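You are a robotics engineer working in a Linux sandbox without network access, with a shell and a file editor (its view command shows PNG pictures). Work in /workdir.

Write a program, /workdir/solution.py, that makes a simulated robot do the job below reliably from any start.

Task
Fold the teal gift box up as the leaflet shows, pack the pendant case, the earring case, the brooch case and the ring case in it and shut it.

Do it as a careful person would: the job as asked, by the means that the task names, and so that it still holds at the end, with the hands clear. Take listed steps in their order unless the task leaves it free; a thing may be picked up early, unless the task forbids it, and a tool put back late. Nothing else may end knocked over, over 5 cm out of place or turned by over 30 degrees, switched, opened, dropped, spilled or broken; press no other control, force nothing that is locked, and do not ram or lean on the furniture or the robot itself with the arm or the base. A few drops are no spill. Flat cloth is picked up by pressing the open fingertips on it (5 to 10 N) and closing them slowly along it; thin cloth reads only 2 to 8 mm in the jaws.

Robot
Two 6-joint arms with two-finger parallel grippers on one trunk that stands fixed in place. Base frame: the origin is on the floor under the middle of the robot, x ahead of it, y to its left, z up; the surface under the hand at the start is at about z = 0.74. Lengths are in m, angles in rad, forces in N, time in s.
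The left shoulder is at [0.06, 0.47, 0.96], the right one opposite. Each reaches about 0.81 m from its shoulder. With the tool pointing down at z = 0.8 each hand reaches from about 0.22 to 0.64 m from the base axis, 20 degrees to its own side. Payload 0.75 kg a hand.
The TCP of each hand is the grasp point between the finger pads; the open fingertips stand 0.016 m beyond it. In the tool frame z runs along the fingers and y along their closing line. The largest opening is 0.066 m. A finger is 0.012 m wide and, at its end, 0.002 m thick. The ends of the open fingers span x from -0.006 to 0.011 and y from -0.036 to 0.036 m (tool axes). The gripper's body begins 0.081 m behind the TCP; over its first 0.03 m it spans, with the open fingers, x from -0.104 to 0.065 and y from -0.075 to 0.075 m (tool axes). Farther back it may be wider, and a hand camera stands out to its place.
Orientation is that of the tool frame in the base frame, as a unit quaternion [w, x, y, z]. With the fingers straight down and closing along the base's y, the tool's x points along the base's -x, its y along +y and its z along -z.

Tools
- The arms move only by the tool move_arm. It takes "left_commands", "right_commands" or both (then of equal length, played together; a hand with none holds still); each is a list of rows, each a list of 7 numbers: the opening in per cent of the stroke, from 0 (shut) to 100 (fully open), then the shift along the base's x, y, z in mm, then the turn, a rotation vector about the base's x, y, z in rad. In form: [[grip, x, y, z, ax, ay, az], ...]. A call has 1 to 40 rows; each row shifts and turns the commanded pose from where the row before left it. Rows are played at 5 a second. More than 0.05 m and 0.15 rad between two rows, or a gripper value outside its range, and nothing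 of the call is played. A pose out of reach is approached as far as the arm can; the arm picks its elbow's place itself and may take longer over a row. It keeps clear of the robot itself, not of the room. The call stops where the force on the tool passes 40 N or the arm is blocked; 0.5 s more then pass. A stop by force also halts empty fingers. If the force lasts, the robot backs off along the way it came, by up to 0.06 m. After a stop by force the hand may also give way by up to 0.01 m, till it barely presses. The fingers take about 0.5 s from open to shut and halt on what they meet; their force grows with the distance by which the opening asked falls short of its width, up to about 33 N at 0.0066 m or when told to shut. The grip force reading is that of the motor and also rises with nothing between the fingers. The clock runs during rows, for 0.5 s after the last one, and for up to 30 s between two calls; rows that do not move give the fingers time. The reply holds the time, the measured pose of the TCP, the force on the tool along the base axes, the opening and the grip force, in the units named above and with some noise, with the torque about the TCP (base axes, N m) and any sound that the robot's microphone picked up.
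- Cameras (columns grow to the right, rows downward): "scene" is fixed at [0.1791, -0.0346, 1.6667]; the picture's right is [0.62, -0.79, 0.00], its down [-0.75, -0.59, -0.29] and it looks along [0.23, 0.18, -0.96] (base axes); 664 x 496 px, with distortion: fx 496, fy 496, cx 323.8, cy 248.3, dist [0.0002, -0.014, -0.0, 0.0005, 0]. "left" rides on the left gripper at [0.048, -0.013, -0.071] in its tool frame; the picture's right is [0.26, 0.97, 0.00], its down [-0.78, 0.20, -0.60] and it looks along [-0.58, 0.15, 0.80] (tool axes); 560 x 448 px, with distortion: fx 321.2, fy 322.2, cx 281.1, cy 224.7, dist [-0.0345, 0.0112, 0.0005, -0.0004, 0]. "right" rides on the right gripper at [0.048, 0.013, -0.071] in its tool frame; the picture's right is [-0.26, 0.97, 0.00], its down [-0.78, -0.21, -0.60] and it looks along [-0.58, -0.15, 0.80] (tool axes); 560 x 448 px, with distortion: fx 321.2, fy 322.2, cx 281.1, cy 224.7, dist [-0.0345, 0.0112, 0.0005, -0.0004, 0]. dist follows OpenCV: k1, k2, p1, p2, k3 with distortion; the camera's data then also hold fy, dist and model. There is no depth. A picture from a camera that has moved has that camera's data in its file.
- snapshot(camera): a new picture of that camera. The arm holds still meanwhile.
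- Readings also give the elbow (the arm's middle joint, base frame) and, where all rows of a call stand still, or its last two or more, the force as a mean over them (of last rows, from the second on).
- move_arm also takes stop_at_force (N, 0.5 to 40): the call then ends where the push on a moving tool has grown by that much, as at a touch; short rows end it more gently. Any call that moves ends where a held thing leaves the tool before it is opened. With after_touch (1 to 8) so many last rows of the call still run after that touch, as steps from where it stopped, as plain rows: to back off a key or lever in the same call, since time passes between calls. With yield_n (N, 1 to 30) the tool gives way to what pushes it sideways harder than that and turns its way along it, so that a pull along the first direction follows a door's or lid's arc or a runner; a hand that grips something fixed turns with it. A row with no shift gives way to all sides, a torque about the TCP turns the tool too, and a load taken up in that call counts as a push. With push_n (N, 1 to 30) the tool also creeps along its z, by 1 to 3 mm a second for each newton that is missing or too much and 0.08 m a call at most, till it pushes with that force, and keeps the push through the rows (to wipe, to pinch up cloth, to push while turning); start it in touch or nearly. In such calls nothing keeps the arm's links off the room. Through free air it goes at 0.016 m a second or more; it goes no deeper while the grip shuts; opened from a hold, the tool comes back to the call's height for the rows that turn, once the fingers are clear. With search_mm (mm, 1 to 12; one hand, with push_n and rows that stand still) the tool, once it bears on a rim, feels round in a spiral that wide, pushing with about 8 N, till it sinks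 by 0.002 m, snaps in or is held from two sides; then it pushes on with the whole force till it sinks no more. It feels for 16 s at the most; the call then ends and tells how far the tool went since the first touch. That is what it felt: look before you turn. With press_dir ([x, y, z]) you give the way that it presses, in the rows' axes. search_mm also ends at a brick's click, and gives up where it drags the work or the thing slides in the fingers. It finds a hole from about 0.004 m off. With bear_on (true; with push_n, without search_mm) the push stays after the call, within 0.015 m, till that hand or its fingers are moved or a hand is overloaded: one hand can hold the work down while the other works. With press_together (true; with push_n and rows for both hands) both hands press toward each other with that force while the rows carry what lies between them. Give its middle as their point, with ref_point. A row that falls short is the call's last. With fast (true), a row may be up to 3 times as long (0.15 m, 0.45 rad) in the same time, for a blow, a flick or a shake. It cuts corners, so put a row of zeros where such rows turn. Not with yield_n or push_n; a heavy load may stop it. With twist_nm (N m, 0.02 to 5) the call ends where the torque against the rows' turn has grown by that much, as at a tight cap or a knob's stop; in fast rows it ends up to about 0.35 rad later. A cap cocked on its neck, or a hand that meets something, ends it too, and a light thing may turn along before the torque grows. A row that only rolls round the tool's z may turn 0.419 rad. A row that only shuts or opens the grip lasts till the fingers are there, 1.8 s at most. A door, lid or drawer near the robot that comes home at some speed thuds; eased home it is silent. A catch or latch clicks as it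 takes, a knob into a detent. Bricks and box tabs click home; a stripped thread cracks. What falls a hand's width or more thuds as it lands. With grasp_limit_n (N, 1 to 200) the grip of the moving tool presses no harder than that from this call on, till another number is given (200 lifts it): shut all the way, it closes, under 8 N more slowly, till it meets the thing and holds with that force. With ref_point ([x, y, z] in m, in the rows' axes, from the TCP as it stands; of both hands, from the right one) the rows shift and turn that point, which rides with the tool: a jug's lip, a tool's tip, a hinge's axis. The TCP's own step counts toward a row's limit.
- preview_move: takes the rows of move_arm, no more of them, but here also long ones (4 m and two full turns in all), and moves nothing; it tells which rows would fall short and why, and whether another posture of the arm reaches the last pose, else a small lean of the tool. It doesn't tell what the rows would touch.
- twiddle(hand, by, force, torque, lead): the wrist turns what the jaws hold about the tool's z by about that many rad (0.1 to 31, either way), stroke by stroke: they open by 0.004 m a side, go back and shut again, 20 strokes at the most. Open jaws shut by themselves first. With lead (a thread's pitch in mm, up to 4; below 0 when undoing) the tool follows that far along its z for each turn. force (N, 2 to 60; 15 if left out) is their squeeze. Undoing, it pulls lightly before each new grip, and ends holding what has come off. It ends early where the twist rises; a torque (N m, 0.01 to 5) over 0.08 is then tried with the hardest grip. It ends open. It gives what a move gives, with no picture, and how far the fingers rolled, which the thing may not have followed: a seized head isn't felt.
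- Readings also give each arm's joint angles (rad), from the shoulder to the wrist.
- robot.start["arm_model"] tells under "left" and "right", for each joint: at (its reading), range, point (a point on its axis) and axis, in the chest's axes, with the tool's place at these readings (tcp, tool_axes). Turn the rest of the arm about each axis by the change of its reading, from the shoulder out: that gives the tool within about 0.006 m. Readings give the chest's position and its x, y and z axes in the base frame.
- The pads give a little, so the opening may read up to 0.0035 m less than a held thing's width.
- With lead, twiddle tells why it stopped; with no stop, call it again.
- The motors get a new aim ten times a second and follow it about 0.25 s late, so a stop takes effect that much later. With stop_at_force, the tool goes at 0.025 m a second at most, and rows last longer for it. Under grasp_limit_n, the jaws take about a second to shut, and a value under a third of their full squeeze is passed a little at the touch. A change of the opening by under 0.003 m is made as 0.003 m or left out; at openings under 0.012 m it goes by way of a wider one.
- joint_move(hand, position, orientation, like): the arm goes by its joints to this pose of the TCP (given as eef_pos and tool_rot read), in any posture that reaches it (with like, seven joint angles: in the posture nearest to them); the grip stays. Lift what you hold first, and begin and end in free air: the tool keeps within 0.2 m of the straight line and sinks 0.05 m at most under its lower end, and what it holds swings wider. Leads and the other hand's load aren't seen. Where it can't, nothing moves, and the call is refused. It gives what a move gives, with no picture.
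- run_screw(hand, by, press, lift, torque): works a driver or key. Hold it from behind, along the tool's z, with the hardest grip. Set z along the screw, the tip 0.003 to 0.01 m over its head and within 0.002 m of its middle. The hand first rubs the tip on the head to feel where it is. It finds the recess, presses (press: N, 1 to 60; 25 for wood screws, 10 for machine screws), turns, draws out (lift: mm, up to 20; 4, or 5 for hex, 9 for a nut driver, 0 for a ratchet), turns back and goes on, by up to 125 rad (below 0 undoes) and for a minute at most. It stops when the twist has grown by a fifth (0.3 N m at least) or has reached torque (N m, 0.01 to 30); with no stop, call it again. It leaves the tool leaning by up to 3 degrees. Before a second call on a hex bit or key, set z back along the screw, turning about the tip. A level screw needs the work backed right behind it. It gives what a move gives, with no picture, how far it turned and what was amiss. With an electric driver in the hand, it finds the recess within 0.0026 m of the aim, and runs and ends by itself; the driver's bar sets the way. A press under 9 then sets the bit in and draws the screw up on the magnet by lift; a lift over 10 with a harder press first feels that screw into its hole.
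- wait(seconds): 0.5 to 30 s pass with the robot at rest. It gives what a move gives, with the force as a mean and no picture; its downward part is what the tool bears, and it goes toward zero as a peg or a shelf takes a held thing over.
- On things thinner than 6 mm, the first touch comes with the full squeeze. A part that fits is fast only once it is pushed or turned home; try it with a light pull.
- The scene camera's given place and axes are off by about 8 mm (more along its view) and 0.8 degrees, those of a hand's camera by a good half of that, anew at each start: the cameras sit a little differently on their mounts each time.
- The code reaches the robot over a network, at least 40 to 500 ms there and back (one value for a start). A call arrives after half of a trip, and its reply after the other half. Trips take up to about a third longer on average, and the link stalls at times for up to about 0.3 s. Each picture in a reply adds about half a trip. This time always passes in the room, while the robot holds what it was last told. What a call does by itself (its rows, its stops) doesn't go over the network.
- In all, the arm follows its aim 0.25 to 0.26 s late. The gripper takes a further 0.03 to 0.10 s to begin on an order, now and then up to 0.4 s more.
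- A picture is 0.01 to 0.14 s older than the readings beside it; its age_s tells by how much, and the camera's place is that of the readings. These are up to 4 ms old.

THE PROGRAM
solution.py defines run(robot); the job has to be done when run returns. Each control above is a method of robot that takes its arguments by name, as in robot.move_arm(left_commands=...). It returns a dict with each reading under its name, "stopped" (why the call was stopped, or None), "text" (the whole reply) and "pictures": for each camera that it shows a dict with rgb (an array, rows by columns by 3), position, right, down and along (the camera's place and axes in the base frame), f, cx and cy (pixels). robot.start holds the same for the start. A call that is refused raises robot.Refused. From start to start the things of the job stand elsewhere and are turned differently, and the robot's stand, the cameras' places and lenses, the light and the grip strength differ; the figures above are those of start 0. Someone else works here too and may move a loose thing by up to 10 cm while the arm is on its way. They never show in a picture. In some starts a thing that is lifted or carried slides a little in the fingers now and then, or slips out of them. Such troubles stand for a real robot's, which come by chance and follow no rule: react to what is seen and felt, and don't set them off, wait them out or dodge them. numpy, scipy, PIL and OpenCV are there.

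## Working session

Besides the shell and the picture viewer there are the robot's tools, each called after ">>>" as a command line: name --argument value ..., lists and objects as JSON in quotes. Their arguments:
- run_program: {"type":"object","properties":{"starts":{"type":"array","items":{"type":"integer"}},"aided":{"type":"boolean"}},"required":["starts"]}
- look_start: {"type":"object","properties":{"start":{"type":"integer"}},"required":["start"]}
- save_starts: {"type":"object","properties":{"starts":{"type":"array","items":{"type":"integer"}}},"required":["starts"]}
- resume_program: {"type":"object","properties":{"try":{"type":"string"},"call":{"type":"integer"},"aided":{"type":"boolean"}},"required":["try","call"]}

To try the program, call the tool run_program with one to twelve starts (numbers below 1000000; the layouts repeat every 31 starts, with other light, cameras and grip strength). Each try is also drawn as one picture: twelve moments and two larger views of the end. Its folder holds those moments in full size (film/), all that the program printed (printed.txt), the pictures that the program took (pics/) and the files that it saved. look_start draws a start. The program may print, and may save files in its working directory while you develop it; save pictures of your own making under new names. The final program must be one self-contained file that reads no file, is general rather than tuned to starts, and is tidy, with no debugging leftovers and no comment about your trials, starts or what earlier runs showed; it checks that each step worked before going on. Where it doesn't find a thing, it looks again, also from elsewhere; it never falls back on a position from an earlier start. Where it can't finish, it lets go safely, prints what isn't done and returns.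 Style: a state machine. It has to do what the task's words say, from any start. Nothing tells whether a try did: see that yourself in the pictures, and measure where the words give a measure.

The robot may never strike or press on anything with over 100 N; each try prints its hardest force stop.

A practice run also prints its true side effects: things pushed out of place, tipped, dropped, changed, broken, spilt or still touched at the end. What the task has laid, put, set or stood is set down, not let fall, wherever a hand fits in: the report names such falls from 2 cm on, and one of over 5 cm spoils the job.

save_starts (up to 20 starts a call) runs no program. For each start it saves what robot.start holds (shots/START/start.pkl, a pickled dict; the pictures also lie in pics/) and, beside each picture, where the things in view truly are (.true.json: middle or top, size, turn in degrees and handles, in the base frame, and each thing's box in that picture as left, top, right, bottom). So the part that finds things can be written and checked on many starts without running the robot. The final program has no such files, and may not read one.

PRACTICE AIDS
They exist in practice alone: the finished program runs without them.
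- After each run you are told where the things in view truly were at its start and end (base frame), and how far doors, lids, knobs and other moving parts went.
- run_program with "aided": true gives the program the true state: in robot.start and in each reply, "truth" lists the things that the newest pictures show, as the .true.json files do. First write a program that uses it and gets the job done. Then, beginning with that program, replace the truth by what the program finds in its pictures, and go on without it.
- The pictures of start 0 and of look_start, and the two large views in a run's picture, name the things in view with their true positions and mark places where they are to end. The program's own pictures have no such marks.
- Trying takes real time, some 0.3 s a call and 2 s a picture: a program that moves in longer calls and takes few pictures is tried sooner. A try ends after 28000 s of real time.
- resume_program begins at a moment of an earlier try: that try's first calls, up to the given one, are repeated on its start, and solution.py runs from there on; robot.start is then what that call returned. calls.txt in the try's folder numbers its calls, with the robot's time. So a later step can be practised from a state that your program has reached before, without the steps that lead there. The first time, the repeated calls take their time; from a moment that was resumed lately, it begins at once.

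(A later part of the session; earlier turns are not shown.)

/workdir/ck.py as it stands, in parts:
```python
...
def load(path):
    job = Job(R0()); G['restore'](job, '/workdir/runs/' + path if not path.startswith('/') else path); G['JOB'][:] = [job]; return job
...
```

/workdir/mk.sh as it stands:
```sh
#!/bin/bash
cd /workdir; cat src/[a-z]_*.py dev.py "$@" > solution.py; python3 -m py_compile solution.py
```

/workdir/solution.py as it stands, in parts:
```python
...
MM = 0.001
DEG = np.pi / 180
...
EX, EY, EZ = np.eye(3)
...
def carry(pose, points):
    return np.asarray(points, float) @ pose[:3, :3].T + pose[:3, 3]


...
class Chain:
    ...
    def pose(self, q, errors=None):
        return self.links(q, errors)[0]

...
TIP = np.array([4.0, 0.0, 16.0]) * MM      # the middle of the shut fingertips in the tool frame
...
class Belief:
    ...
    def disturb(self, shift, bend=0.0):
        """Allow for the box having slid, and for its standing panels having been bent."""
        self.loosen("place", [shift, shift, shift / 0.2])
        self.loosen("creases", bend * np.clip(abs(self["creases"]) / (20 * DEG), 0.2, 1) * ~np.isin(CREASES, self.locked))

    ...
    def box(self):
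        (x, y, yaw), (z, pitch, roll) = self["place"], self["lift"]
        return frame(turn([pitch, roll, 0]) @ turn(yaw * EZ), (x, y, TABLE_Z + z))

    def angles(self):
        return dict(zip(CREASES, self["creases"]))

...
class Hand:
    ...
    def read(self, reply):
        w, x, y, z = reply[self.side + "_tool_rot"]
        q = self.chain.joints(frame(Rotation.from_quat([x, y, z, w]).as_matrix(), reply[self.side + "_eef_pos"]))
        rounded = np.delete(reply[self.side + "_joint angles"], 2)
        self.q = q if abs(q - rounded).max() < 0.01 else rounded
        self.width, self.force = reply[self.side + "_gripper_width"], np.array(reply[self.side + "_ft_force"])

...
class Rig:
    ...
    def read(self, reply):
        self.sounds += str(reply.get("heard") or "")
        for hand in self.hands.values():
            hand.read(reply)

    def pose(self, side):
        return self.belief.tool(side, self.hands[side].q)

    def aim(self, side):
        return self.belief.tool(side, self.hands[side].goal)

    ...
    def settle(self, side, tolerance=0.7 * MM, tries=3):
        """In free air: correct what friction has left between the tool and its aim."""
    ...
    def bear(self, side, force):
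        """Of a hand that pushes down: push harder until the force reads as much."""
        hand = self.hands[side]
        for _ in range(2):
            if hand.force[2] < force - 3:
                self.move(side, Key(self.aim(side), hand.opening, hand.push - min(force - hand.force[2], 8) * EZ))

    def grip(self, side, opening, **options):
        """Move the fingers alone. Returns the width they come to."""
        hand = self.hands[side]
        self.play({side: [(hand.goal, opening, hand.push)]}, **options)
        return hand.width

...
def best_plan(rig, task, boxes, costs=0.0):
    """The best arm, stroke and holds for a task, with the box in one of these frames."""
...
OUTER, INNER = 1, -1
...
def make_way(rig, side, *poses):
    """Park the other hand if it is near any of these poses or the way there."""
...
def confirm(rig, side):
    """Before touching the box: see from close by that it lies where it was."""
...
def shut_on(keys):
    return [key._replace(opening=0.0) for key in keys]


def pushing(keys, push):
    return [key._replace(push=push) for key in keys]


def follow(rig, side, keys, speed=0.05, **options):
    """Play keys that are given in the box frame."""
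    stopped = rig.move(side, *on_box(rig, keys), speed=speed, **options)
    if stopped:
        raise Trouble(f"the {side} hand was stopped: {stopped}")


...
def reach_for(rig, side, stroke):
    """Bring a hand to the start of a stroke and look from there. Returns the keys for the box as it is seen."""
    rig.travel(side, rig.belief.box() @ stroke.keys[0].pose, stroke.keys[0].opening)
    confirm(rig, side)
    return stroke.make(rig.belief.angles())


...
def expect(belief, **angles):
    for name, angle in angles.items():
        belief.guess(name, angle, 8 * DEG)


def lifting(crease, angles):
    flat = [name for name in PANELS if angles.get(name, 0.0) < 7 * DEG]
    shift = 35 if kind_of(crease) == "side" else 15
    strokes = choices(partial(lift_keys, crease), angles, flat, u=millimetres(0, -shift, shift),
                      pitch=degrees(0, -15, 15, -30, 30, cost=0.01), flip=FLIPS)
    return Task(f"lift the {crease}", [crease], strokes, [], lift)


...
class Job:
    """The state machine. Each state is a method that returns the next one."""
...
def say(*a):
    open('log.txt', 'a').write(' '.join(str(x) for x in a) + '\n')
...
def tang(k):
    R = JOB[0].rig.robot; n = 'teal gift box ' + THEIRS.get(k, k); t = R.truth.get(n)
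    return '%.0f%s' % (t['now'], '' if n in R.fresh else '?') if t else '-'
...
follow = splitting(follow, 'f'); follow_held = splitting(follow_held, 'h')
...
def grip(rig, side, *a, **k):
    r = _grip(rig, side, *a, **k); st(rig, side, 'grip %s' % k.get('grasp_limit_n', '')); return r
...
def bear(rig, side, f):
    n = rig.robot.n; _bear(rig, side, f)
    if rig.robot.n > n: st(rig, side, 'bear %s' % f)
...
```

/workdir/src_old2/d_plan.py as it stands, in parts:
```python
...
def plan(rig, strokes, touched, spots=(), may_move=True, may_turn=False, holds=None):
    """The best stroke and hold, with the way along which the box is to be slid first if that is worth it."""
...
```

```bash
cd /workdir && cat > x2.py <<'EOF'
Job.SETBACKS=30; Job.TRIES=1; PICS=False
TODO=['inner','left wing','flap','right side']
def open_steps(job):
    while TODO:
        c=TODO.pop(0); ang=job.rig.belief.angles()
        if np.isfinite(best_plan(job.rig, lifting(c, ang), job.rig.belief.box()[None]).score): return [partial(lifting,c,ang)]
        say('skip',c)
    return []
Job.open_steps=open_steps
Job.report=lambda s: None
_pa=plan_any
def plan_any(rig,makers,content): return _pa(rig,makers,-9)
def res(*a): open('res.txt','a').write(' '.join(str(x) for x in a)+'\n')
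def lift(rig, plan):
    global LIFT_GAP
    import random
    side, hand, belief = plan.side, rig.hands[plan.side], rig.belief
    crease = plan.task.creases[0]
    make_way(rig, side, belief.box() @ plan.stroke.poses[0])
    LIFT_GAP = 0.7*MM
    keys = reach_for(rig, side, plan.stroke)
    flip = plan.stroke.make.args[-1]
    tips = [TIP + flip * finger * keys[0].opening / 2 * EY for finger in (OUTER, INNER)]
    def tq():
        t = np.array(rig.robot.last[side+'_ft_torque']); return flip*(rig.pose(side)[:3,0] @ t)
    def out():
        d = (rig.pose(side)-rig.aim(side))[:3,3]; return flip*(rig.pose(side)[:3,1]@d)*1000
    def stand(key, force):
        follow(rig, side, pushing([key], -force * EZ), 0.025)
        rig.bear(side, force)
        return (carry(rig.pose(side), tips) - carry(rig.aim(side), tips))[:, 2]
    follow(rig, side, keys[1:2]); rig.settle(side); t0=tq()
    a = stand(keys[2], 11); t1=tq(); b = stand(keys[3], 11); t2=tq()
    misses = np.array([a[0], b[1]])
    res('#', crease, side, plan.stroke.make.args[1:], 'box', belief['place'][:2].round(3), 'rock', a*1000, b*1000, 'tq %.2f %.2f %.2f'%(t0,t1,t2))
    trials=[(g,s,12.5) for g in (-0.6,0,0.6,1.2) for s in (9,12)]; random.shuffle(trials)
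    for g,s,end in trials+[(0.1,12,50)]:
        LIFT_GAP = g*MM
        follow(rig, side, keys[1:2], 0.04); follow(rig, side, keys[:1], 0.08); confirm(rig, side)
        keys = plan.stroke.make(belief.angles(), misses, end*DEG); a0=tang(crease)
        follow(rig, side, keys[1:2], 0.08); rig.settle(side)
        m = stand(keys[4], 21); t3=tq(); f=hand.force[2]
        follow(rig, side, pushing(keys[5:6], hand.push), 0.025)
        rig.grip(side, 0.0, grasp_limit_n=s); w=hand.width-keys[5].opening; o=out(); t4=tq()
        try: follow(rig, side, pushing(shut_on(keys[6:-2]), hand.push), 0.025)
        except Trouble as e: res('   stop', e); raise
        res('  gap %4.1f sq %2d | from %s m'%(g,s,a0), m*1000, 'F %.0f tq %.2f | dw %.1f out %.1f tq %.2f | end %s/%s dw %.1f out %.1f F %.0f'%(f,t3,w*1000,o,t4,tang(crease),end,(hand.width-keys[-3].opening)*1000,out(),hand.force[2]))
        if end<20: follow(rig, side, pushing(shut_on(keys[5:6]), hand.push), 0.025)
        rig.grip(side, hand.width + 3.5 * MM, grasp_limit_n=200)
        if end<20: follow(rig, side, [keys[1]._replace(opening=hand.opening)], 0.04)
        belief.disturb(4 * MM)
    follow(rig, side, keys[-2:], 0.04)
    expect(belief, **{plan.task.creases[0]: 15 * DEG})
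EOF
./mk.sh x2.py && python3 -c "import ast;ast.parse(open('solution.py').read())"
```

```text
(no output)
```

>>> run_program --starts '[7,8,9,28]' --aided true

```text
start 7: the program ran to its end; ended at 794 s after 389 calls; force stops 2, the hardest at 40 N; side effects: none; picture: runs/073_start7/film.png
truly, at the start (base frame, m): teal gift box middle [0.387, 0.136, 0.741], turned -75.0 degrees; pendant case middle [0.421, -0.133, 0.752], turned 131.0 degrees; teal gift box inside top [0.389, 0.137, 0.743], turned -75.0 degrees; earring case middle [0.371, -0.068, 0.752], turned 121.0 degrees; brooch case middle [0.358, -0.182, 0.752], turned 124.0 degrees; ring case middle [0.308, -0.117, 0.752], turned 135.0 degrees; order tray middle [0.365, -0.126, 0.744], turned 127.0 degrees; teal gift box right front ear middle [0.33, 0.011, 0.741], turned to -0.0 degrees (shut 90.0, open 0.0); teal gift box right side middle [0.415, 0.033, 0.741], turned to 0.0 degrees (shut 90.0, open 0.0); teal gift box front wall middle [0.304, 0.114, 0.741], turned to -0.0 degrees (shut 90.0, open 0.0); teal gift box wall top middle [0.281, 0.108, 0.741], turned to -0.0 degrees (shut 90.0, open 0.0); teal gift box inner wall middle [0.259, 0.102, 0.741], turned to 0.0 degrees (shut 90.0, open 0.0); teal gift box right back ear middle [0.498, 0.056, 0.741], turned to 0.0 degrees (shut 90.0, open 0.0); teal gift box left front ear middle [0.275, 0.216, 0.741], turned to -0.0 degrees (shut 90.0, open 0.0); teal gift box left side middle [0.36, 0.239, 0.741], turned to 0.0 degrees (shut 90.0, open 0.0); teal gift box back wall middle [0.471, 0.159, 0.741], turned to -0.0 degrees (shut 90.0, open 0.0)
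truly, at the end (base frame, m): teal gift box middle [0.408, 0.12, 0.741], turned -81.0 degrees; pendant case middle [0.422, -0.146, 0.752], turned 129.0 degrees; teal gift box inside top [0.41, 0.12, 0.743], turned -81.0 degrees; earring case middle [0.374, -0.079, 0.752], turned 119.0 degrees; brooch case middle [0.357, -0.192, 0.752], turned 122.0 degrees; ring case middle [0.309, -0.126, 0.752], turned 133.0 degrees; polishing cloth middle [0.458, -0.397, 0.756], its own corners [[0.374, -0.363, 0.741], [0.354, -0.445, 0.742], [0.524, -0.395, 0.741], [0.495, -0.272, 0.741]], 32% lying open; folded work t-shirt middle [0.422, 0.591, 0.769], turned -89.0 degrees; folded work t-shirt middle [0.428, 0.583, 0.749], turned -91.0 degrees; teal gift box left front ear middle [0.304, 0.211, 0.742], turned to 0.2 degrees (shut 90.0, open 0.0); teal gift box left side middle [0.391, 0.226, 0.742], turned to 0.2 degrees (shut 90.0, open 0.0); teal gift box left back ear middle [0.476, 0.239, 0.742], turned to 0.2 degrees (shut 90.0, open 0.0); order tray middle [0.366, -0.138, 0.744], turned 125.0 degrees; teal gift box left lid wing middle [0.561, 0.242, 0.747], turned to 22.5 degrees (shut 90.0, open 0.0); teal gift box front wall middle [0.322, 0.106, 0.742], turned to 0.3 degrees (shut 90.0, open 0.0); teal gift box wall top middle [0.299, 0.103, 0.742], turned to 10.5 degrees (shut 90.0, open 0.0)
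truly, parts that move: teal gift box right front ear turns from 90 (shut) to 0 (open) degrees: -0 at the start, -0 to 0.3 on the way, 0.3 at the end; teal gift box right side turns from 90 (shut) to 0 (open) degrees: 0 at the start, 0 to 12.6 on the way, 0.5 at the end; teal gift box front wall turns from 90 (shut) to 0 (open) degrees: -0 at the start, -0.1 to 0.4 on the way, 0.3 at the end; teal gift box wall top turns from 90 (shut) to 0 (open) degrees: -0 at the start, -0 to 31.6 on the way, 10.5 at the end; teal gift box inner wall turns from 90 (shut) to 0 (open) degrees: 0 at the start, -1.1 to 14 on the way, -0.9 at the end; teal gift box right back ear turns from 90 (shut) to 0 (open) degrees: 0 at the start, 0 to 0.3 on the way, 0.3 at the end; teal gift box left front ear turns from 90 (shut) to 0 (open) degrees: -0 at the start, -0 to 0.2 on the way, 0.2 at the end; teal gift box left side turns from 90 (shut) to 0 (open) degrees: 0 at the start, 0 to 0.2 on the way, 0.2 at the end

start 8: the program ran to its end; ended at 729 s after 429 calls; force stops 1, the hardest at 40 N; side effects: none; picture: runs/073_start8/film.png
truly, at the start (base frame, m): teal gift box middle [0.439, 0.128, 0.741], turned -56.0 degrees; pendant case middle [0.464, -0.211, 0.752], turned 92.0 degrees; teal gift box inside top [0.44, 0.128, 0.743], turned -56.0 degrees; earring case middle [0.466, -0.129, 0.752], turned 82.0 degrees; brooch case middle [0.384, -0.209, 0.752], turned 85.0 degrees; ring case middle [0.386, -0.127, 0.752], turned 96.0 degrees; teal gift box front wall middle [0.367, 0.079, 0.741], turned to -0.0 degrees (shut 90.0, open 0.0); teal gift box wall top middle [0.347, 0.066, 0.741], turned to -0.0 degrees (shut 90.0, open 0.0); teal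 gift box inner wall middle [0.328, 0.054, 0.741], turned to 0.0 degrees (shut 90.0, open 0.0); teal gift box left front ear middle [0.307, 0.167, 0.741], turned to -0.0 degrees (shut 90.0, open 0.0); teal gift box left side middle [0.38, 0.216, 0.741], turned to 0.0 degrees (shut 90.0, open 0.0); teal gift box right front ear middle [0.425, -0.01, 0.741], turned to -0.0 degrees (shut 90.0, open 0.0); teal gift box right side middle [0.498, 0.039, 0.741], turned to 0.0 degrees (shut 90.0, open 0.0); order tray middle [0.425, -0.17, 0.744], turned 88.0 degrees; teal gift box back wall middle [0.511, 0.176, 0.741], turned to -0.0 degrees (shut 90.0, open 0.0); teal gift box left back ear middle [0.452, 0.264, 0.741], turned to 0.0 degrees (shut 90.0, open 0.0)
truly, at the end (base frame, m): teal gift box middle [0.46, 0.149, 0.742], turned -54.0 degrees; pendant case middle [0.464, -0.211, 0.752], turned 92.0 degrees; earring case middle [0.466, -0.129, 0.752], turned 82.0 degrees; brooch case middle [0.384, -0.209, 0.752], turned 85.0 degrees; ring case middle [0.386, -0.127, 0.752], turned 96.0 degrees; teal gift box left back ear middle [0.468, 0.285, 0.742], turned to 0.3 degrees (shut 90.0, open 0.0); teal gift box left side middle [0.398, 0.236, 0.742], turned to 0.1 degrees (shut 90.0, open 0.0); folded work t-shirt middle [0.522, 0.541, 0.769], turned -89.0 degrees; folded work t-shirt middle [0.528, 0.533, 0.749], turned -91.0 degrees; polishing cloth middle [0.558, -0.447, 0.756], its own corners [[0.474, -0.413, 0.741], [0.454, -0.495, 0.742], [0.624, -0.445, 0.741], [0.595, -0.322, 0.741]], 32% lying open; teal gift box left lid wing middle [0.543, 0.326, 0.747], turned to 21.9 degrees (shut 90.0, open 0.0); teal gift box left front ear middle [0.326, 0.184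, 0.742], turned to 0.2 degrees (shut 90.0, open 0.0); order tray middle [0.425, -0.17, 0.744], turned 88.0 degrees; teal gift box back wall middle [0.531, 0.199, 0.742], turned to -0.0 degrees (shut 90.0, open 0.0); teal gift box lid middle [0.597, 0.247, 0.741], turned to 0.0 degrees (shut 90.0, open 0.0); teal gift box front wall middle [0.389, 0.099, 0.741], turned to 0.0 degrees (shut 90.0, open 0.0)
truly, parts that move: teal gift box front wall turns from 90 (shut) to 0 (open) degrees: -0 at the start, -0.1 to -0 on the way, 0 at the end; teal gift box wall top turns from 90 (shut) to 0 (open) degrees: -0 at the start, -0 to 32.8 on the way, 10.9 at the end; teal gift box inner wall turns from 90 (shut) to 0 (open) degrees: 0 at the start, -1 to 13.6 on the way, -1 at the end; teal gift box left front ear turns from 90 (shut) to 0 (open) degrees: -0 at the start, -0 to 0.4 on the way, 0.2 at the end; teal gift box left side turns from 90 (shut) to 0 (open) degrees: 0 at the start, 0 to 0.1 on the way, 0.1 at the end; teal gift box right front ear turns from 90 (shut) to 0 (open) degrees: -0 at the start, -0 to 0.3 on the way, 0.3 at the end; teal gift box right side turns from 90 (shut) to 0 (open) degrees: 0 at the start, 0 to 0.5 on the way, 0.4 at the end; teal gift box back wall turns from 90 (shut) to 0 (open) degrees: -0 at the start, -0.5 to -0 on the way, -0 at the end

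start 9: the program ran to its end; ended at 701 s after 368 calls; force stops 1, the hardest at 40 N; side effects: none; picture: runs/073_start9/film.png
truly, at the start (base frame, m): teal gift box middle [0.398, 0.057, 0.741], turned 7.0 degrees; pendant case middle [0.291, -0.178, 0.752], turned -76.0 degrees; teal gift box inside top [0.398, 0.058, 0.743], turned 7.0 degrees; earring case middle [0.305, -0.259, 0.752], turned -86.0 degrees; brooch case middle [0.37, -0.164, 0.752], turned -83.0 degrees; ring case middle [0.384, -0.245, 0.752], turned -72.0 degrees; order tray middle [0.337, -0.21, 0.744], turned -80.0 degrees; polishing cloth middle [0.458, -0.447, 0.756], its own corners [[0.374, -0.413, 0.741], [0.354, -0.495, 0.742], [0.524, -0.445, 0.741], [0.495, -0.322, 0.741]], 32% lying open; teal gift box left side middle [0.293, 0.044, 0.741], turned to 0.0 degrees (shut 90.0, open 0.0); teal gift box left front ear middle [0.303, -0.044, 0.741], turned to -0.0 degrees (shut 90.0, open 0.0); teal gift box left back ear middle [0.283, 0.129, 0.741], turned to 0.0 degrees (shut 90.0, open 0.0); teal gift box front wall middle [0.409, -0.03, 0.741], turned to -0.0 degrees (shut 90.0, open 0.0); teal gift box wall top middle [0.412, -0.053, 0.741], turned to -0.0 degrees (shut 90.0, open 0.0); teal gift box back wall middle [0.388, 0.143, 0.741], turned to -0.0 degrees (shut 90.0, open 0.0); teal gift box inner wall middle [0.414, -0.076, 0.741], turned to 0.0 degrees (shut 90.0, open 0.0); teal gift box left lid wing middle [0.282, 0.214, 0.741], turned to 0.0 degrees (shut 90.0, open 0.0)
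truly, at the end (base frame, m): teal gift box middle [0.359, 0.044, 0.741], turned 10.0 degrees; pendant case middle [0.291, -0.179, 0.752], turned -76.0 degrees; teal gift box inside top [0.359, 0.045, 0.743], turned 10.0 degrees; earring case middle [0.305, -0.259, 0.752], turned -86.0 degrees; brooch case middle [0.37, -0.165, 0.752], turned -83.0 degrees; ring case middle [0.384, -0.246, 0.752], turned -72.0 degrees; folded work t-shirt middle [0.422, 0.541, 0.769], turned -89.0 degrees; teal gift box lid flap middle [0.315, 0.284, 0.747], turned to 20.2 degrees (shut 90.0, open 0.0); polishing cloth middle [0.458, -0.447, 0.756], its own corners [[0.374, -0.413, 0.741], [0.354, -0.495, 0.742], [0.524, -0.445, 0.741], [0.495, -0.322, 0.741]], 32% lying open; folded work t-shirt middle [0.428, 0.533, 0.749], turned -91.0 degrees; teal gift box lid middle [0.329, 0.209, 0.742], turned to 0.0 degrees (shut 90.0, open 0.0); order tray middle [0.337, -0.211, 0.744], turned -80.0 degrees; teal gift box right lid wing middle [0.424, 0.229, 0.742], turned to 0.3 degrees (shut 90.0, open 0.0); teal gift box back wall middle [0.344, 0.129, 0.741], turned to 0.0 degrees (shut 90.0, open 0.0); teal gift box right back ear middle [0.447, 0.147, 0.749], turned to 0.3 degrees (shut 90.0, open 0.0); teal gift box inner wall middle [0.383, -0.087, 0.742], turned to 0.0 degrees (shut 90.0, open 0.0)
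truly, parts that move: teal gift box left side turns from 90 (shut) to 0 (open) degrees: 0 at the start, 0 to 0.3 on the way, 0.3 at the end; teal gift box left front ear turns from 90 (shut) to 0 (open) degrees: -0 at the start, -0 to -0 on the way, 0 at the end; teal gift box left back ear turns from 90 (shut) to 0 (open) degrees: 0 at the start, 0 to 0.1 on the way, 0.1 at the end; teal gift box front wall turns from 90 (shut) to 0 (open) degrees: -0 at the start, -0 to 0.8 on the way, 0.6 at the end; teal gift box wall top turns from 90 (shut) to 0 (open) degrees: -0 at the start, -0 to 0.1 on the way, 0 at the end; teal gift box back wall turns from 90 (shut) to 0 (open) degrees: -0 at the start, -0.3 to 0.2 on the way, 0 at the end; teal gift box inner wall turns from 90 (shut) to 0 (open) degrees: 0 at the start, 0 to 0.1 on the way, 0 at the end; teal gift box left lid wing turns from 90 (shut) to 0 (open) degrees: 0 at the start, 0 to 11.8 on the way, 0.7 at the end

start 28: the program ran to its end; ended at 432 s after 243 calls; force stops 1, the hardest at 40 N; side effects: none; picture: runs/073_start28/film.png
truly, at the start (base frame, m): teal gift box middle [0.427, 0.132, 0.741], turned -65.0 degrees; pendant case middle [0.609, -0.148, 0.752], turned 93.0 degrees; teal gift box inside top [0.429, 0.133, 0.743], turned -65.0 degrees; earring case middle [0.611, -0.066, 0.752], turned 83.0 degrees; brooch case middle [0.529, -0.146, 0.752], turned 86.0 degrees; ring case middle [0.531, -0.064, 0.752], turned 97.0 degrees; teal gift box front wall middle [0.349, 0.096, 0.741], turned to -0.0 degrees (shut 90.0, open 0.0); teal gift box wall top middle [0.327, 0.086, 0.741], turned to -0.0 degrees (shut 90.0, open 0.0); teal gift box inner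 wall middle [0.307, 0.076, 0.741], turned to -0.0 degrees (shut 90.0, open 0.0); teal gift box left front ear middle [0.303, 0.192, 0.741], turned to -0.0 degrees (shut 90.0, open 0.0); teal gift box left side middle [0.382, 0.229, 0.741], turned to 0.0 degrees (shut 90.0, open 0.0); teal gift box right front ear middle [0.392, -0.001, 0.741], turned to -0.0 degrees (shut 90.0, open 0.0); teal gift box right side middle [0.472, 0.035, 0.741], turned to 0.0 degrees (shut 90.0, open 0.0); teal gift box back wall middle [0.506, 0.169, 0.741], turned to -0.0 degrees (shut 90.0, open 0.0); teal gift box left back ear middle [0.461, 0.265, 0.741], turned to 0.0 degrees (shut 90.0, open 0.0); teal gift box right back ear middle [0.55, 0.072, 0.741], turned to 0.0 degrees (shut 90.0, open 0.0)
truly, at the end (base frame, m): teal gift box middle [0.484, 0.114, 0.742], turned -77.0 degrees; pendant case middle [0.609, -0.148, 0.752], turned 93.0 degrees; teal gift box inside top [0.486, 0.115, 0.743], turned -77.0 degrees; earring case middle [0.611, -0.066, 0.752], turned 83.0 degrees; brooch case middle [0.53, -0.147, 0.752], turned 86.0 degrees; ring case middle [0.531, -0.065, 0.752], turned 97.0 degrees; teal gift box left front ear middle [0.374, 0.198, 0.742], turned to 0.1 degrees (shut 90.0, open 0.0); teal gift box left side middle [0.459, 0.218, 0.742], turned to 0.2 degrees (shut 90.0, open 0.0); polishing cloth middle [0.558, -0.397, 0.756], its own corners [[0.474, -0.363, 0.741], [0.454, -0.445, 0.742], [0.624, -0.395, 0.741], [0.595, -0.272, 0.741]], 32% lying open; folded work t-shirt middle [0.522, 0.591, 0.769], turned -89.0 degrees; folded work t-shirt middle [0.528, 0.583, 0.749], turned -91.0 degrees; teal gift box left back ear middle [0.543, 0.237, 0.742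], turned to 0.2 degrees (shut 90.0, open 0.0); teal gift box front wall middle [0.399, 0.094, 0.742], turned to 0.0 degrees (shut 90.0, open 0.0); teal gift box wall top middle [0.377, 0.089, 0.742], turned to -0.0 degrees (shut 90.0, open 0.0); teal gift box inner wall middle [0.354, 0.084, 0.742], turned to 0.0 degrees (shut 90.0, open 0.0); teal gift box left lid wing middle [0.628, 0.247, 0.746], turned to 17.1 degrees (shut 90.0, open 0.0)
truly, parts that move: teal gift box front wall turns from 90 (shut) to 0 (open) degrees: -0 at the start, -0.2 to -0 on the way, 0 at the end; teal gift box wall top turns from 90 (shut) to 0 (open) degrees: -0 at the start, -0 to 6.6 on the way, -0 at the end; teal gift box inner wall turns from 90 (shut) to 0 (open) degrees: -0 at the start, -0 to 5.9 on the way, 0 at the end; teal gift box left front ear turns from 90 (shut) to 0 (open) degrees: -0 at the start, -0 to 0.1 on the way, 0.1 at the end; teal gift box left side turns from 90 (shut) to 0 (open) degrees: 0 at the start, 0 to 0.2 on the way, 0.2 at the end; teal gift box right front ear turns from 90 (shut) to 0 (open) degrees: -0 at the start, -0 to 0.1 on the way, 0.1 at the end; teal gift box right side turns from 90 (shut) to 0 (open) degrees: 0 at the start, 0 to 0.4 on the way, 0.4 at the end; teal gift box back wall turns from 90 (shut) to 0 (open) degrees: -0 at the start, -0.2 to -0 on the way, -0.1 at the end
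```

```bash
cd /workdir && for s in 7 8 9 28; do echo "--- $s"; awk '/^#/{cmd="sort -k2,2n -k4,4n"; close(cmd); print; next} {print | "sort -k2,2n -k4,4n"}' runs/073_start$s/res.txt | sed -E 's/ +/ /g; s/\[ /[/g; s/from //; s/0\.2617993877991494/.26/' | cut -c1-125; done
```

```text
--- 7
# inner left (-0.015, 0.0, -1) box [0.4 0.1] rock [0.9 0.5] [-0. 0.5] tq 0.03 -0.72 0.53
 gap -0.6 sq 9 | 0 m [1.2 0.9] F 26 tq -0.85 | dw -2.2 out 3.5 tq 0.64 | end 6/12.5 dw -2.3 out 3.7 F 21
 gap -0.6 sq 12 | 0 m [0.7 0.8] F 19 tq -0.66 | dw -5.5 out 3.4 tq 0.52 | end 5/12.5 dw -5.4 out 3.7 F 16
 gap 0.0 sq 9 | 0 m [0. 0.] F 23 tq -0.12 | dw -1.0 out 1.9 tq 0.52 | end 6/12.5 dw -1.1 out 1.7 F 17
 gap 0.0 sq 12 | -1 m [0.1 0.2] F 23 tq -0.37 | dw -1.0 out 1.4 tq 0.63 | end 6/12.5 dw -1.1 out 1.5 F 22
 gap 0.1 sq 12 | -0 m [0.5 0.6] F 22 tq 0.42 | dw -1.5 out 1.0 tq 0.61 | end 14/50 dw -2.9 out 3.3 F 22
 gap 0.6 sq 9 | -0 m [-0.4 -0. ] F 23 tq 0.75 | dw -0.9 out 1.0 tq 0.57 | end 6/12.5 dw -1.0 out 0.8 F 18
 gap 0.6 sq 12 | 1 m [-0.1 0.3] F 27 tq 0.86 | dw -1.9 out 0.5 tq 0.81 | end 6/12.5 dw -2.0 out 0.7 F 22
 gap 1.2 sq 9 | 0 m [-0.2 0.2] F 24 tq 0.77 | dw -0.4 out 0.1 tq 0.73 | end 6/12.5 dw -0.4 out 0.3 F 22
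 gap 1.2 sq 12 | 0 m [0.2 0.3] F 27 tq 0.83 | dw -1.4 out 0.6 tq 0.54 | end 6/12.5 dw -1.4 out 0.7 F 20
# left wing left (-0.015, -.26, -1) box [0.4 0.1] rock [2.4 1.7] [1.3 1.5] tq -0.05 -0.93 0.46
 gap -0.6 sq 9 | 1 m [0.8 0.6] F 21 tq -0.59 | dw 0.2 out 4.7 tq 0.06 | end 12/12.5 dw -0.3 out 3.6 F 18
 gap -0.6 sq 12 | 0 m [1. 0.7] F 22 tq -0.62 | dw -2.0 out 4.3 tq 0.43 | end 13/12.5 dw -2.2 out 4.1 F 21
 gap 0.0 sq 9 | 0 m [0.2 -0. ] F 21 tq -0.31 | dw 0.4 out 2.7 tq 0.47 | end 13/12.5 dw 0.3 out 2.7 F 20
 gap 0.0 sq 12 | 1 m [0.3 0.2] F 20 tq -0.06 | dw 2.2 out 1.3 tq 0.47 | end 13/12.5 dw 2.1 out 1.4 F 20
 gap 0.1 sq 12 | 0 m [0.3 -0. ] F 19 tq 0.48 | dw -0.3 out 2.9 tq 0.45 | end 52/50 dw -2.1 out 2.4 F 20
 gap 0.6 sq 9 | 1 m [0.2 -0. ] F 19 tq 0.64 | dw 0.2 out 1.7 tq 0.49 | end 14/12.5 dw 0.2 out 1.4 F 20
 gap 0.6 sq 12 | 0 m [-0.1 -0. ] F 19 tq 0.69 | dw 1.7 out 1.3 tq 0.42 | end 14/12.5 dw 1.4 out 1.0 F 20
 gap 1.2 sq 9 | 0 m [-0.2 -0.2] F 21 tq 0.72 | dw -0.0 out 2.4 tq 0.59 | end 14/12.5 dw -0.3 out 2.0 F 21
 gap 1.2 sq 12 | 0 m [0. -0.1] F 21 tq 0.70 | dw 0.8 out 1.5 tq 0.37 | end 14/12.5 dw 0.7 out 1.8 F 19
# right side left (-0.035, .26, 1) box [0.4 0.1] rock [1.9 1.8] [0.9 1.2] tq 0.13 -0.50 0.74
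 gap -0.6 sq 9 | 1 m [0.8 0.9] F 24 tq -0.63 | dw -5.6 out 1.5 tq 0.17 | end 11/12.5 dw -5.7 out 1.6 F 23
 gap 0.6 sq 12 | 0 m [-0.6 0.1] F 24 tq 0.31 | dw -3.0 out -0.8 tq 0.75 | end 13/12.5 dw -3.3 out -0.7 F 24
 gap 1.2 sq 9 | 1 m [-0.9 -0. ] F 28 tq 1.15 | dw -1.0 out -1.3 tq 0.94 | end 12/12.5 dw -1.0 out -1.1 F 28
--- 8
# inner left (0.015, 0.0, -1) box [0.4 0.1] rock [-0.4 -0.8] [-1. -0.8] tq 0.02 -0.48 0.69
 gap -0.6 sq 9 | 1 m [2.3 2. ] F 22 tq -0.65 | dw -3.2 out 4.4 tq 0.68 | end 6/12.5 dw -3.2 out 4.7 F 24
 gap -0.6 sq 12 | 1 m [1.3 1.3] F 21 tq -0.65 | dw -3.6 out 5.2 tq 0.55 | end 6/12.5 dw -3.7 out 5.3 F 22
 gap 0.0 sq 9 | 1 m [1.4 1.4] F 30 tq -0.32 | dw -0.4 out 2.0 tq 0.64 | end 7/12.5 dw -0.6 out 2.1 F 26
 gap 0.0 sq 12 | 0 m [1.1 1.1] F 25 tq -0.20 | dw -0.7 out 1.6 tq 0.68 | end 6/12.5 dw -0.8 out 2.0 F 20
 gap 0.1 sq 12 | 1 m [1.6 1.7] F 21 tq 0.19 | dw -0.8 out 1.5 tq 0.77 | end 14/50 dw -3.9 out 5.3 F 20
 gap 0.6 sq 9 | 1 m [1.3 1.6] F 29 tq 1.05 | dw -1.2 out 0.6 tq 0.69 | end 7/12.5 dw -1.2 out 0.9 F 22
 gap 0.6 sq 12 | 0 m [-0.2 0.3] F 22 tq 0.57 | dw 0.4 out 0.6 tq 0.80 | end 6/12.5 dw 0.2 out 0.4 F 22
 gap 1.2 sq 9 | 1 m [1.2 1.4] F 29 tq 1.01 | dw -0.1 out 0.7 tq 0.79 | end 6/12.5 dw -0.2 out 1.0 F 27
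 gap 1.2 sq 12 | 1 m [0.5 1.1] F 30 tq 1.05 | dw -0.1 out 0.2 tq 0.75 | end 7/12.5 dw -0.2 out 0.3 F 25
# left wing left (-0.015, 0.0, -1) box [0.4 0.1] rock [2.9 2.7] [1.8 2.3] tq -0.11 -0.93 0.47
 gap -0.6 sq 9 | -0 m [-0.4 -1. ] F 21 tq 0.04 | dw -0.8 out 3.2 tq 0.58 | end 13/12.5 dw -1.0 out 3.2 F 20
 gap -0.6 sq 12 | 0 m [-0.2 -0.8] F 21 tq 0.32 | dw -2.3 out 3.7 tq 0.45 | end 12/12.5 dw -2.6 out 3.4 F 20
 gap 0.0 sq 9 | 0 m [-0.3 -0.5] F 20 tq 0.63 | dw -1.1 out 3.3 tq 0.45 | end 13/12.5 dw -1.2 out 3.0 F 20
 gap 0.0 sq 12 | 0 m [-0.7 -0.9] F 19 tq 0.49 | dw -0.5 out 2.5 tq 0.35 | end 14/12.5 dw -0.7 out 2.2 F 19
 gap 0.1 sq 12 | 1 m [-0.8 -0.9] F 19 tq 0.61 | dw -0.8 out 2.7 tq 0.45 | end 51/50 dw -2.6 out 1.5 F 21
 gap 0.6 sq 9 | 1 m [-0.4 -0.7] F 20 tq 0.54 | dw -1.8 out 3.2 tq 0.45 | end 0/12.5 dw -17.1 out -1.2 F 14
 gap 0.6 sq 12 | 1 m [-0.5 -1.1] F 18 tq 0.54 | dw -1.5 out 2.3 tq 0.30 | end 0/12.5 dw -10.8 out -1.6 F 13
 gap 1.2 sq 9 | 0 m [0.2 0.1] F 19 tq 0.57 | dw -0.8 out 2.9 tq 0.52 | end 0/12.5 dw -16.7 out -2.1 F 16
 gap 1.2 sq 12 | 0 m [-0. -0.2] F 20 tq 0.63 | dw -1.7 out 3.4 tq 0.48 | end 11/12.5 dw -2.3 out 2.9 F 19
# flap left (-0.015, -.26, 1) box [0.4 0.1] rock [1.9 1.7] [0.1 0.7] tq 0.08 -0.42 0.72
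 gap -0.6 sq 9 | -0 m [0. 0.6] F 25 tq -0.50 | dw -5.5 out 3.1 tq 0.48 | end 11/12.5 dw -5.7 out 3.2 F 22
 gap -0.6 sq 12 | 1 m [0.3 0.8] F 25 tq -0.55 | dw -4.9 out 3.1 tq 0.62 | end 11/12.5 dw -5.1 out 2.7 F 23
 gap 0.0 sq 9 | 1 m [-0.5 0. ] F 24 tq -0.23 | dw -1.7 out 1.1 tq 0.82 | end 13/12.5 dw -1.8 out 0.9 F 23
 gap 0.0 sq 12 | 0 m [-0.2 0.2] F 25 tq -0.28 | dw -1.6 out 1.1 tq 0.51 | end 13/12.5 dw -1.6 out 0.8 F 25
 gap 0.1 sq 12 | 0 m [-0.4 0. ] F 25 tq -0.22 | dw -1.6 out 2.0 tq 0.69 | end 1/50 dw -46.1 out -11.6 F 12
 gap 0.6 sq 9 | 1 m [-0.7 -0.3] F 25 tq 0.92 | dw 0.1 out -0.2 tq 0.87 | end 12/12.5 dw 0.2 out -0.2 F 26
 gap 0.6 sq 12 | -0 m [-1. -0.4] F 25 tq 0.92 | dw 0.0 out -0.3 tq 0.73 | end 13/12.5 dw -0.1 out -0.5 F 25
 gap 1.2 sq 9 | 1 m [-1.2 -0.4] F 25 tq 1.01 | dw -0.3 out 0.0 tq 0.87 | end 13/12.5 dw -0.3 out -0.2 F 25
 gap 1.2 sq 12 | 1 m [-0.9 -0.1] F 23 tq 0.84 | dw -1.8 out 0.8 tq 0.51 | end 0/12.5 dw -7.9 out -1.5 F 23
--- 9
# left wing left (-0.015, 0.0, -1) box [0.4 0.1] rock [2. 1.8] [1.1 1.1] tq 0.03 -0.87 0.33
 gap -0.6 sq 9 | 0 m [0.9 0.4] F 18 tq -0.46 | dw -5.4 out 1.6 tq 0.32 | end 12/12.5 dw -5.5 out 1.4 F 14
 gap -0.6 sq 12 | 0 m [0.7 0.7] F 20 tq -0.55 | dw -9.3 out 1.8 tq 0.38 | end 11/12.5 dw -9.7 out 1.7 F 18
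 gap 0.6 sq 12 | 0 m [0.3 0.1] F 23 tq 0.71 | dw -5.4 out 1.0 tq 0.49 | end 0/12.5 dw -26.6 out -2.9 F 12
 gap 1.2 sq 9 | 0 m [-0. 0.1] F 18 tq 0.56 | dw -3.9 out -0.2 tq 0.43 | end 1/12.5 dw -20.7 out -5.6 F 10
# flap left (0.015, 0.0, 1) box [0.4 0.1] rock [0.6 0.1] [0.3 0.2] tq -0.07 -0.71 0.32
 gap -0.6 sq 9 | 0 m [0.6 0.5] F 20 tq -0.60 | dw -5.8 out 2.4 tq 0.37 | end 11/12.5 dw -5.8 out 2.5 F 17
 gap -0.6 sq 12 | 2 m [1.1 1.3] F 24 tq -0.59 | dw -6.5 out 2.2 tq 0.55 | end 12/12.5 dw -6.5 out 2.3 F 22
 gap 0.0 sq 9 | 0 m [0.1 0. ] F 21 tq 0.20 | dw -2.3 out 1.6 tq 0.41 | end 12/12.5 dw -2.2 out 1.6 F 20
 gap 0.0 sq 12 | 1 m [0.3 0.1] F 26 tq 0.37 | dw -3.0 out 1.3 tq 0.63 | end 13/12.5 dw -2.9 out 1.2 F 24
 gap 0.1 sq 12 | 1 m [0.7 0.6] F 22 tq -0.07 | dw -2.3 out 1.5 tq 0.51 | end 46/50 dw -7.9 out 4.3 F 22
 gap 0.6 sq 9 | 2 m [0.5 0.2] F 25 tq 0.75 | dw -3.0 out 1.1 tq 0.66 | end 13/12.5 dw -3.2 out 0.8 F 23
 gap 0.6 sq 12 | 1 m [-0.2 -0.1] F 18 tq 0.54 | dw -1.6 out 1.0 tq 0.51 | end 12/12.5 dw -1.4 out 1.0 F 15
 gap 1.2 sq 9 | 1 m [0.3 0.4] F 21 tq 0.70 | dw -3.2 out 0.9 tq 0.61 | end 13/12.5 dw -3.2 out 0.9 F 21
 gap 1.2 sq 12 | 2 m [0.3 0.2] F 23 tq 0.66 | dw -3.2 out 1.5 tq 0.65 | end 13/12.5 dw -3.2 out 1.4 F 23
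# right side left (-0.035, 0.0, 1) box [0.4 0. ] rock [0.7 0.4] [-0.4 0.5] tq -0.06 -0.49 0.67
 gap -0.6 sq 9 | 1 m [0.9 1.4] F 24 tq -0.55 | dw -3.3 out 3.5 tq 0.28 | end 12/12.5 dw -3.2 out 3.5 F 20
 gap -0.6 sq 12 | 1 m [0.7 1.6] F 25 tq -0.66 | dw -4.3 out 5.3 tq 0.35 | end 12/12.5 dw -4.6 out 5.1 F 20
 gap 0.0 sq 9 | 1 m [0.4 0.8] F 22 tq -0.58 | dw -0.1 out 2.8 tq 0.64 | end 14/12.5 dw -0.4 out 2.8 F 21
 gap 0.0 sq 12 | 1 m [0.2 0.4] F 20 tq -0.51 | dw 0.9 out 2.6 tq 0.55 | end 14/12.5 dw 0.6 out 2.5 F 20
 gap 0.1 sq 12 | 1 m [0.2 0.6] F 22 tq -0.64 | dw 1.6 out 2.0 tq 0.48 | end 21/50 dw -54.2 out -13.1 F 8
 gap 0.6 sq 9 | 0 m [-0.6 0.1] F 25 tq -0.48 | dw 2.8 out 1.4 tq 0.38 | end 14/12.5 dw 2.5 out 1.2 F 23
 gap 0.6 sq 12 | 1 m [-0.5 0.1] F 21 tq 0.67 | dw 1.0 out 1.4 tq 0.75 | end 13/12.5 dw 1.1 out 1.1 F 23
 gap 1.2 sq 9 | 1 m [-0.7 0.1] F 22 tq 0.94 | dw 0.7 out 1.0 tq 0.72 | end 14/12.5 dw 0.5 out 0.9 F 20
 gap 1.2 sq 12 | 1 m [-0.5 0.2] F 25 tq 0.99 | dw 1.0 out 1.2 tq 0.86 | end 14/12.5 dw 0.8 out 1.1 F 24
--- 28
# inner left (0.015, .26, -1) box [0.4 0.1] rock [-1.2 -1.5] [1.4 1.5] tq 0.01 0.40 0.93
 gap -0.6 sq 12 | 1 m [4.5 4.5] F 26 tq -0.80 | dw -34.2 out 1.3 tq -0.02 | end 0/12.5 dw -59.1 out 0.6 F 2
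 gap 0.0 sq 12 | 0 m [-0.4 -0.2] F 29 tq 1.13 | dw -0.3 out -0.4 tq 0.77 | end 6/12.5 dw -0.3 out -0.6 F 22
 gap 0.6 sq 12 | 1 m [-0.5 -0.3] F 28 tq 1.03 | dw 0.7 out 2.9 tq 0.60 | end 6/12.5 dw -1.2 out 2.0 F 18
 gap 1.2 sq 12 | 1 m [0.4 0.2] F 22 tq 0.31 | dw 2.6 out 5.6 tq 0.10 | end 5/12.5 dw -1.2 out 3.6 F 21
# left wing left (-0.015, -0.5235987755982988, -1) box [0.5 0.1] rock [3.3 2.7] [1.5 2.4] tq -0.07 -1.04 0.47
 gap -0.6 sq 9 | 1 m [0.4 -0.4] F 23 tq -0.36 | dw -1.1 out 3.3 tq 0.11 | end 12/12.5 dw -1.5 out 2.8 F 19
 gap -0.6 sq 12 | 0 m [0.7 0.1] F 23 tq -0.51 | dw -3.4 out 5.3 tq -0.08 | end 10/12.5 dw -3.7 out 3.7 F 21
 gap 0.0 sq 9 | 1 m [-0. -0.3] F 18 tq -0.26 | dw 1.7 out 2.5 tq 0.13 | end 11/12.5 dw 1.4 out 1.8 F 22
 gap 0.0 sq 12 | 1 m [-0.2 -0.8] F 18 tq 0.46 | dw -2.2 out 3.4 tq 0.38 | end 14/12.5 dw -2.3 out 2.7 F 18
 gap 0.1 sq 12 | 1 m [-0.3 -0.9] F 20 tq 0.65 | dw -2.7 out 2.8 tq 0.65 | end 39/50 dw -14.4 out 6.2 F 19
 gap 0.6 sq 9 | 0 m [-0.8 -0.7] F 21 tq 0.40 | dw 1.2 out 0.5 tq 0.46 | end 12/12.5 dw 1.3 out -0.0 F 18
 gap 0.6 sq 12 | 1 m [-0.6 -0.8] F 20 tq 0.63 | dw -3.4 out 3.7 tq 0.51 | end 13/12.5 dw -3.5 out 3.4 F 18
 gap 1.2 sq 9 | 1 m [-0.8 -0.7] F 20 tq 0.48 | dw -1.9 out 1.4 tq 0.55 | end 12/12.5 dw -2.0 out 1.2 F 17
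 gap 1.2 sq 12 | 0 m [-0.6 -0.5] F 20 tq 0.60 | dw -1.0 out 1.8 tq 0.56 | end 13/12.5 dw -1.0 out 1.3 F 20
```

```bash
cd /workdir && grep -h -B3 -A1 "passed its limit" runs/073_start*/log.txt | grep -v -E "TROUBLE|END" | sed -E 's/ T [0-9]+ [-0-9]+ 74[12]//; s/ +/ /g' | cut -c1-120; python3 - <<'EOF'
import pickle,glob,numpy as np
for f in sorted(glob.glob('/workdir/runs/073_start*/calls.pkl')):
    for n,name,kw,r in pickle.load(open(f,'rb')):
        if r.get('stopped') and 'force' in r['stopped']:
            print(f[-20:-10],n,r['stopped'][:150]); print(np.round(kw['left_commands'],2)[:8].tolist(), r['left_eef_pos'], r['left_joint angles'])
EOF
```

```text
 82 f [0, 0, 0] l [ -17 -126 10] miss [-1.7 0.2 0.5] F [-5 0 3] w 65.9 | y-65 t0 fr -0 top 0 in 1 Ls 0 Rs 0 LF 0 RF 0
 86 f [0, 0, 0] l [ -15 -126 7] miss [-0.2 0.3 4.5] F [-13 0 26] w 65.7 | y-65 t0 fr -0 top 0 in 1 Ls 0 Rs 0 LF 0 RF 0
 87 f [0, 0, 0] l [ -15 -129 7] miss [ 0.1 -5.6 4. ] F [-12 -5 27] w 60.1 | y-65 t0 fr -0 top 0 in 1 Ls 0 Rs 0 LF 0 RF 0
 ! 88 move_arm stopped in row 1 (left hand): the force on the tool passed its limit a
 89 grip 12 l [ -13 -137 6] miss [ 0.2 -1.4 -0.1] F [ 0 -1 -1] w 25.3 | y-65 t0 fr -0 top -0 in 0 Ls 0 Rs 0 LF 0 RF 0
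--
248 grip 12 l [-90 163 5] miss [-1.7 -0.7 -0.1] F [-7 -5 23] w 53.0 | y-76 t0 Lw 1
249 f [12] l [-89 163 9] miss [-1.8 -0.7 0. ] F [-8 -6 19] w 52.5 | y-76 t0 Lw 14
250 f [0] l [-90 164 5] miss [-1.8 -0.4 -0.1] F [-5 -5 28] w 53.0 | y-76 t0 Lw 1
 ! 251 move_arm stopped in row 1 (left hand): the force on the tool passed its limit a
252 grip 200 l [-89 165 6] miss [0.8 0.5 0.8] F [-3 -3 0] w 61.5 | y-77 t0 Lw 1
--
373 look l ok 101/101 0.98 B 415 119 y-80.7 | y-81 t0 Rs 0 
374 f [0] l [97 36 12] miss [-2.6 1. 0.8] F [-9 -5 1] w 65.5 | y-81 t0 Rs 0
378 f [0] l [98 33 5] miss [-2.1 -1.9 0.1] F [-5 -3 27] w 64.3 | y-81 t0 Rs 0
 ! 379 move_arm stopped in row 1 (left hand): the force on the tool passed its limit a
380 f [0] l [98 33 5] miss [0.1 0.1 0.5] F [-2 -1 0] w 62.2 | y-81 t0 Rs 0
383 grip 200 l [98 33 5] miss [ 0.2 -0.3 0.1] F [ 5 4 -2] w 66.0 | y-81 t0 Rs 0
386 look s ok 324/348 0.98 B 418 120 y-80.6 | y-81 t0 Rs 0? 
388 look l ok 144/155 0.97 B 419 120 y-80.7 Rs 0 ['Rs 0(7,0)'] | y-81 t0 Rs 0 OFF [('in', 6, '-1')]
388 == choose t=790 cpu=17 wall=22:58:30
--
231 grip 12 l [-92 164 3] miss [-3.9 0.1 -0.4] F [-9 -6 24] w 50.0 | y-54 t0 Lw 0
232 f [12] l [-91 164 7] miss [-3.6 0.1 -0.6] F [-9 -6 20] w 49.4 | y-54 t0 Lw 12
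233 f [0] l [-92 164 3] miss [-4. 0.1 -0.6] F [-3 0 29] w 49.9 | y-54 t0 Lw 0
 ! 234 move_arm stopped in row 1 (left hand): the force on the tool passed its limit a
235 grip 200 l [-92 164 4] miss [0.1 0. 0.2] F [2 1 1] w 56.2 | y-54 t0 Lw 0
--
162 grip 12 l [ 13 237 2] miss [-1.9 1.4 0.1] F [-9 10 30] w 48.6 | y10 t0 flap 2
163 f [12] l [ 13 237 6] miss [-1.9 1.2 0.4] F [-7 8 24] w 48.3 | y10 t0 flap 13
164 f [0] l [ 14 237 2] miss [-1.3 1.1 0.3] F [-6 4 37] w 48.6 | y10 t0 flap 2
 ! 165 move_arm stopped in row 1 (left hand): the force on the tool passed its limit a
166 grip 200 l [ 14 236 3] miss [-0. 0. 0.2] F [-2 0 0] w 52.2 | y10 t0 flap 2
73_start28 88 stopped in row 1 (left hand): the force on the tool passed its limit at 40 N (the readings are from after the stop); the commanded pose is now the mea
[[0.0, 0.0, 0.0, 0.0, 0.0, 0.0, 0.0]] [0.315, 0.0843, 0.7606] [1.014, 0.572, 0.0, 1.862, -0.15, 0.435, -0.005]
073_start7 251 stopped in row 1 (left hand): the force on the tool passed its limit at 40 N (the readings are from after the stop); the commanded pose is now the mea
[[85.61, 0.0, 0.0, 0.0, 0.0, 0.0, 0.0]] [0.5274, 0.2527, 0.7576] [0.513, 0.744, 0.0, 1.517, -0.307, 0.723, -2.154]
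073_start7 379 stopped in row 1 (left hand): the force on the tool passed its limit at 40 N (the readings are from after the stop); the commanded pose is now the mea
[[90.22, -0.58, 3.16, 0.31, -0.0, 0.0, -0.0]] [0.4499, 0.0268, 0.7576] [0.944, 1.091, 0.0, 0.81, -0.305, 1.206, -1.92]
073_start8 234 stopped in row 1 (left hand): the force on the tool passed its limit at 40 N (the readings are from after the stop); the commanded pose is now the mea
[[80.91, 0.0, 0.0, 0.0, 0.0, 0.0, 0.0]] [0.5055, 0.3057, 0.7575] [0.353, 0.698, 0.0, 1.578, 0.0, 0.826, -2.121]
073_start9 165 stopped in row 1 (left hand): the force on the tool passed its limit at 40 N (the readings are from after the stop); the commanded pose is now the mea
[[78.94, 0.0, 0.0, 0.0, 0.0, 0.0, 0.0]] [0.3458, 0.2937, 0.7575] [0.529, 0.408, 0.0, 2.175, 0.08, 0.545, 0.564]
```

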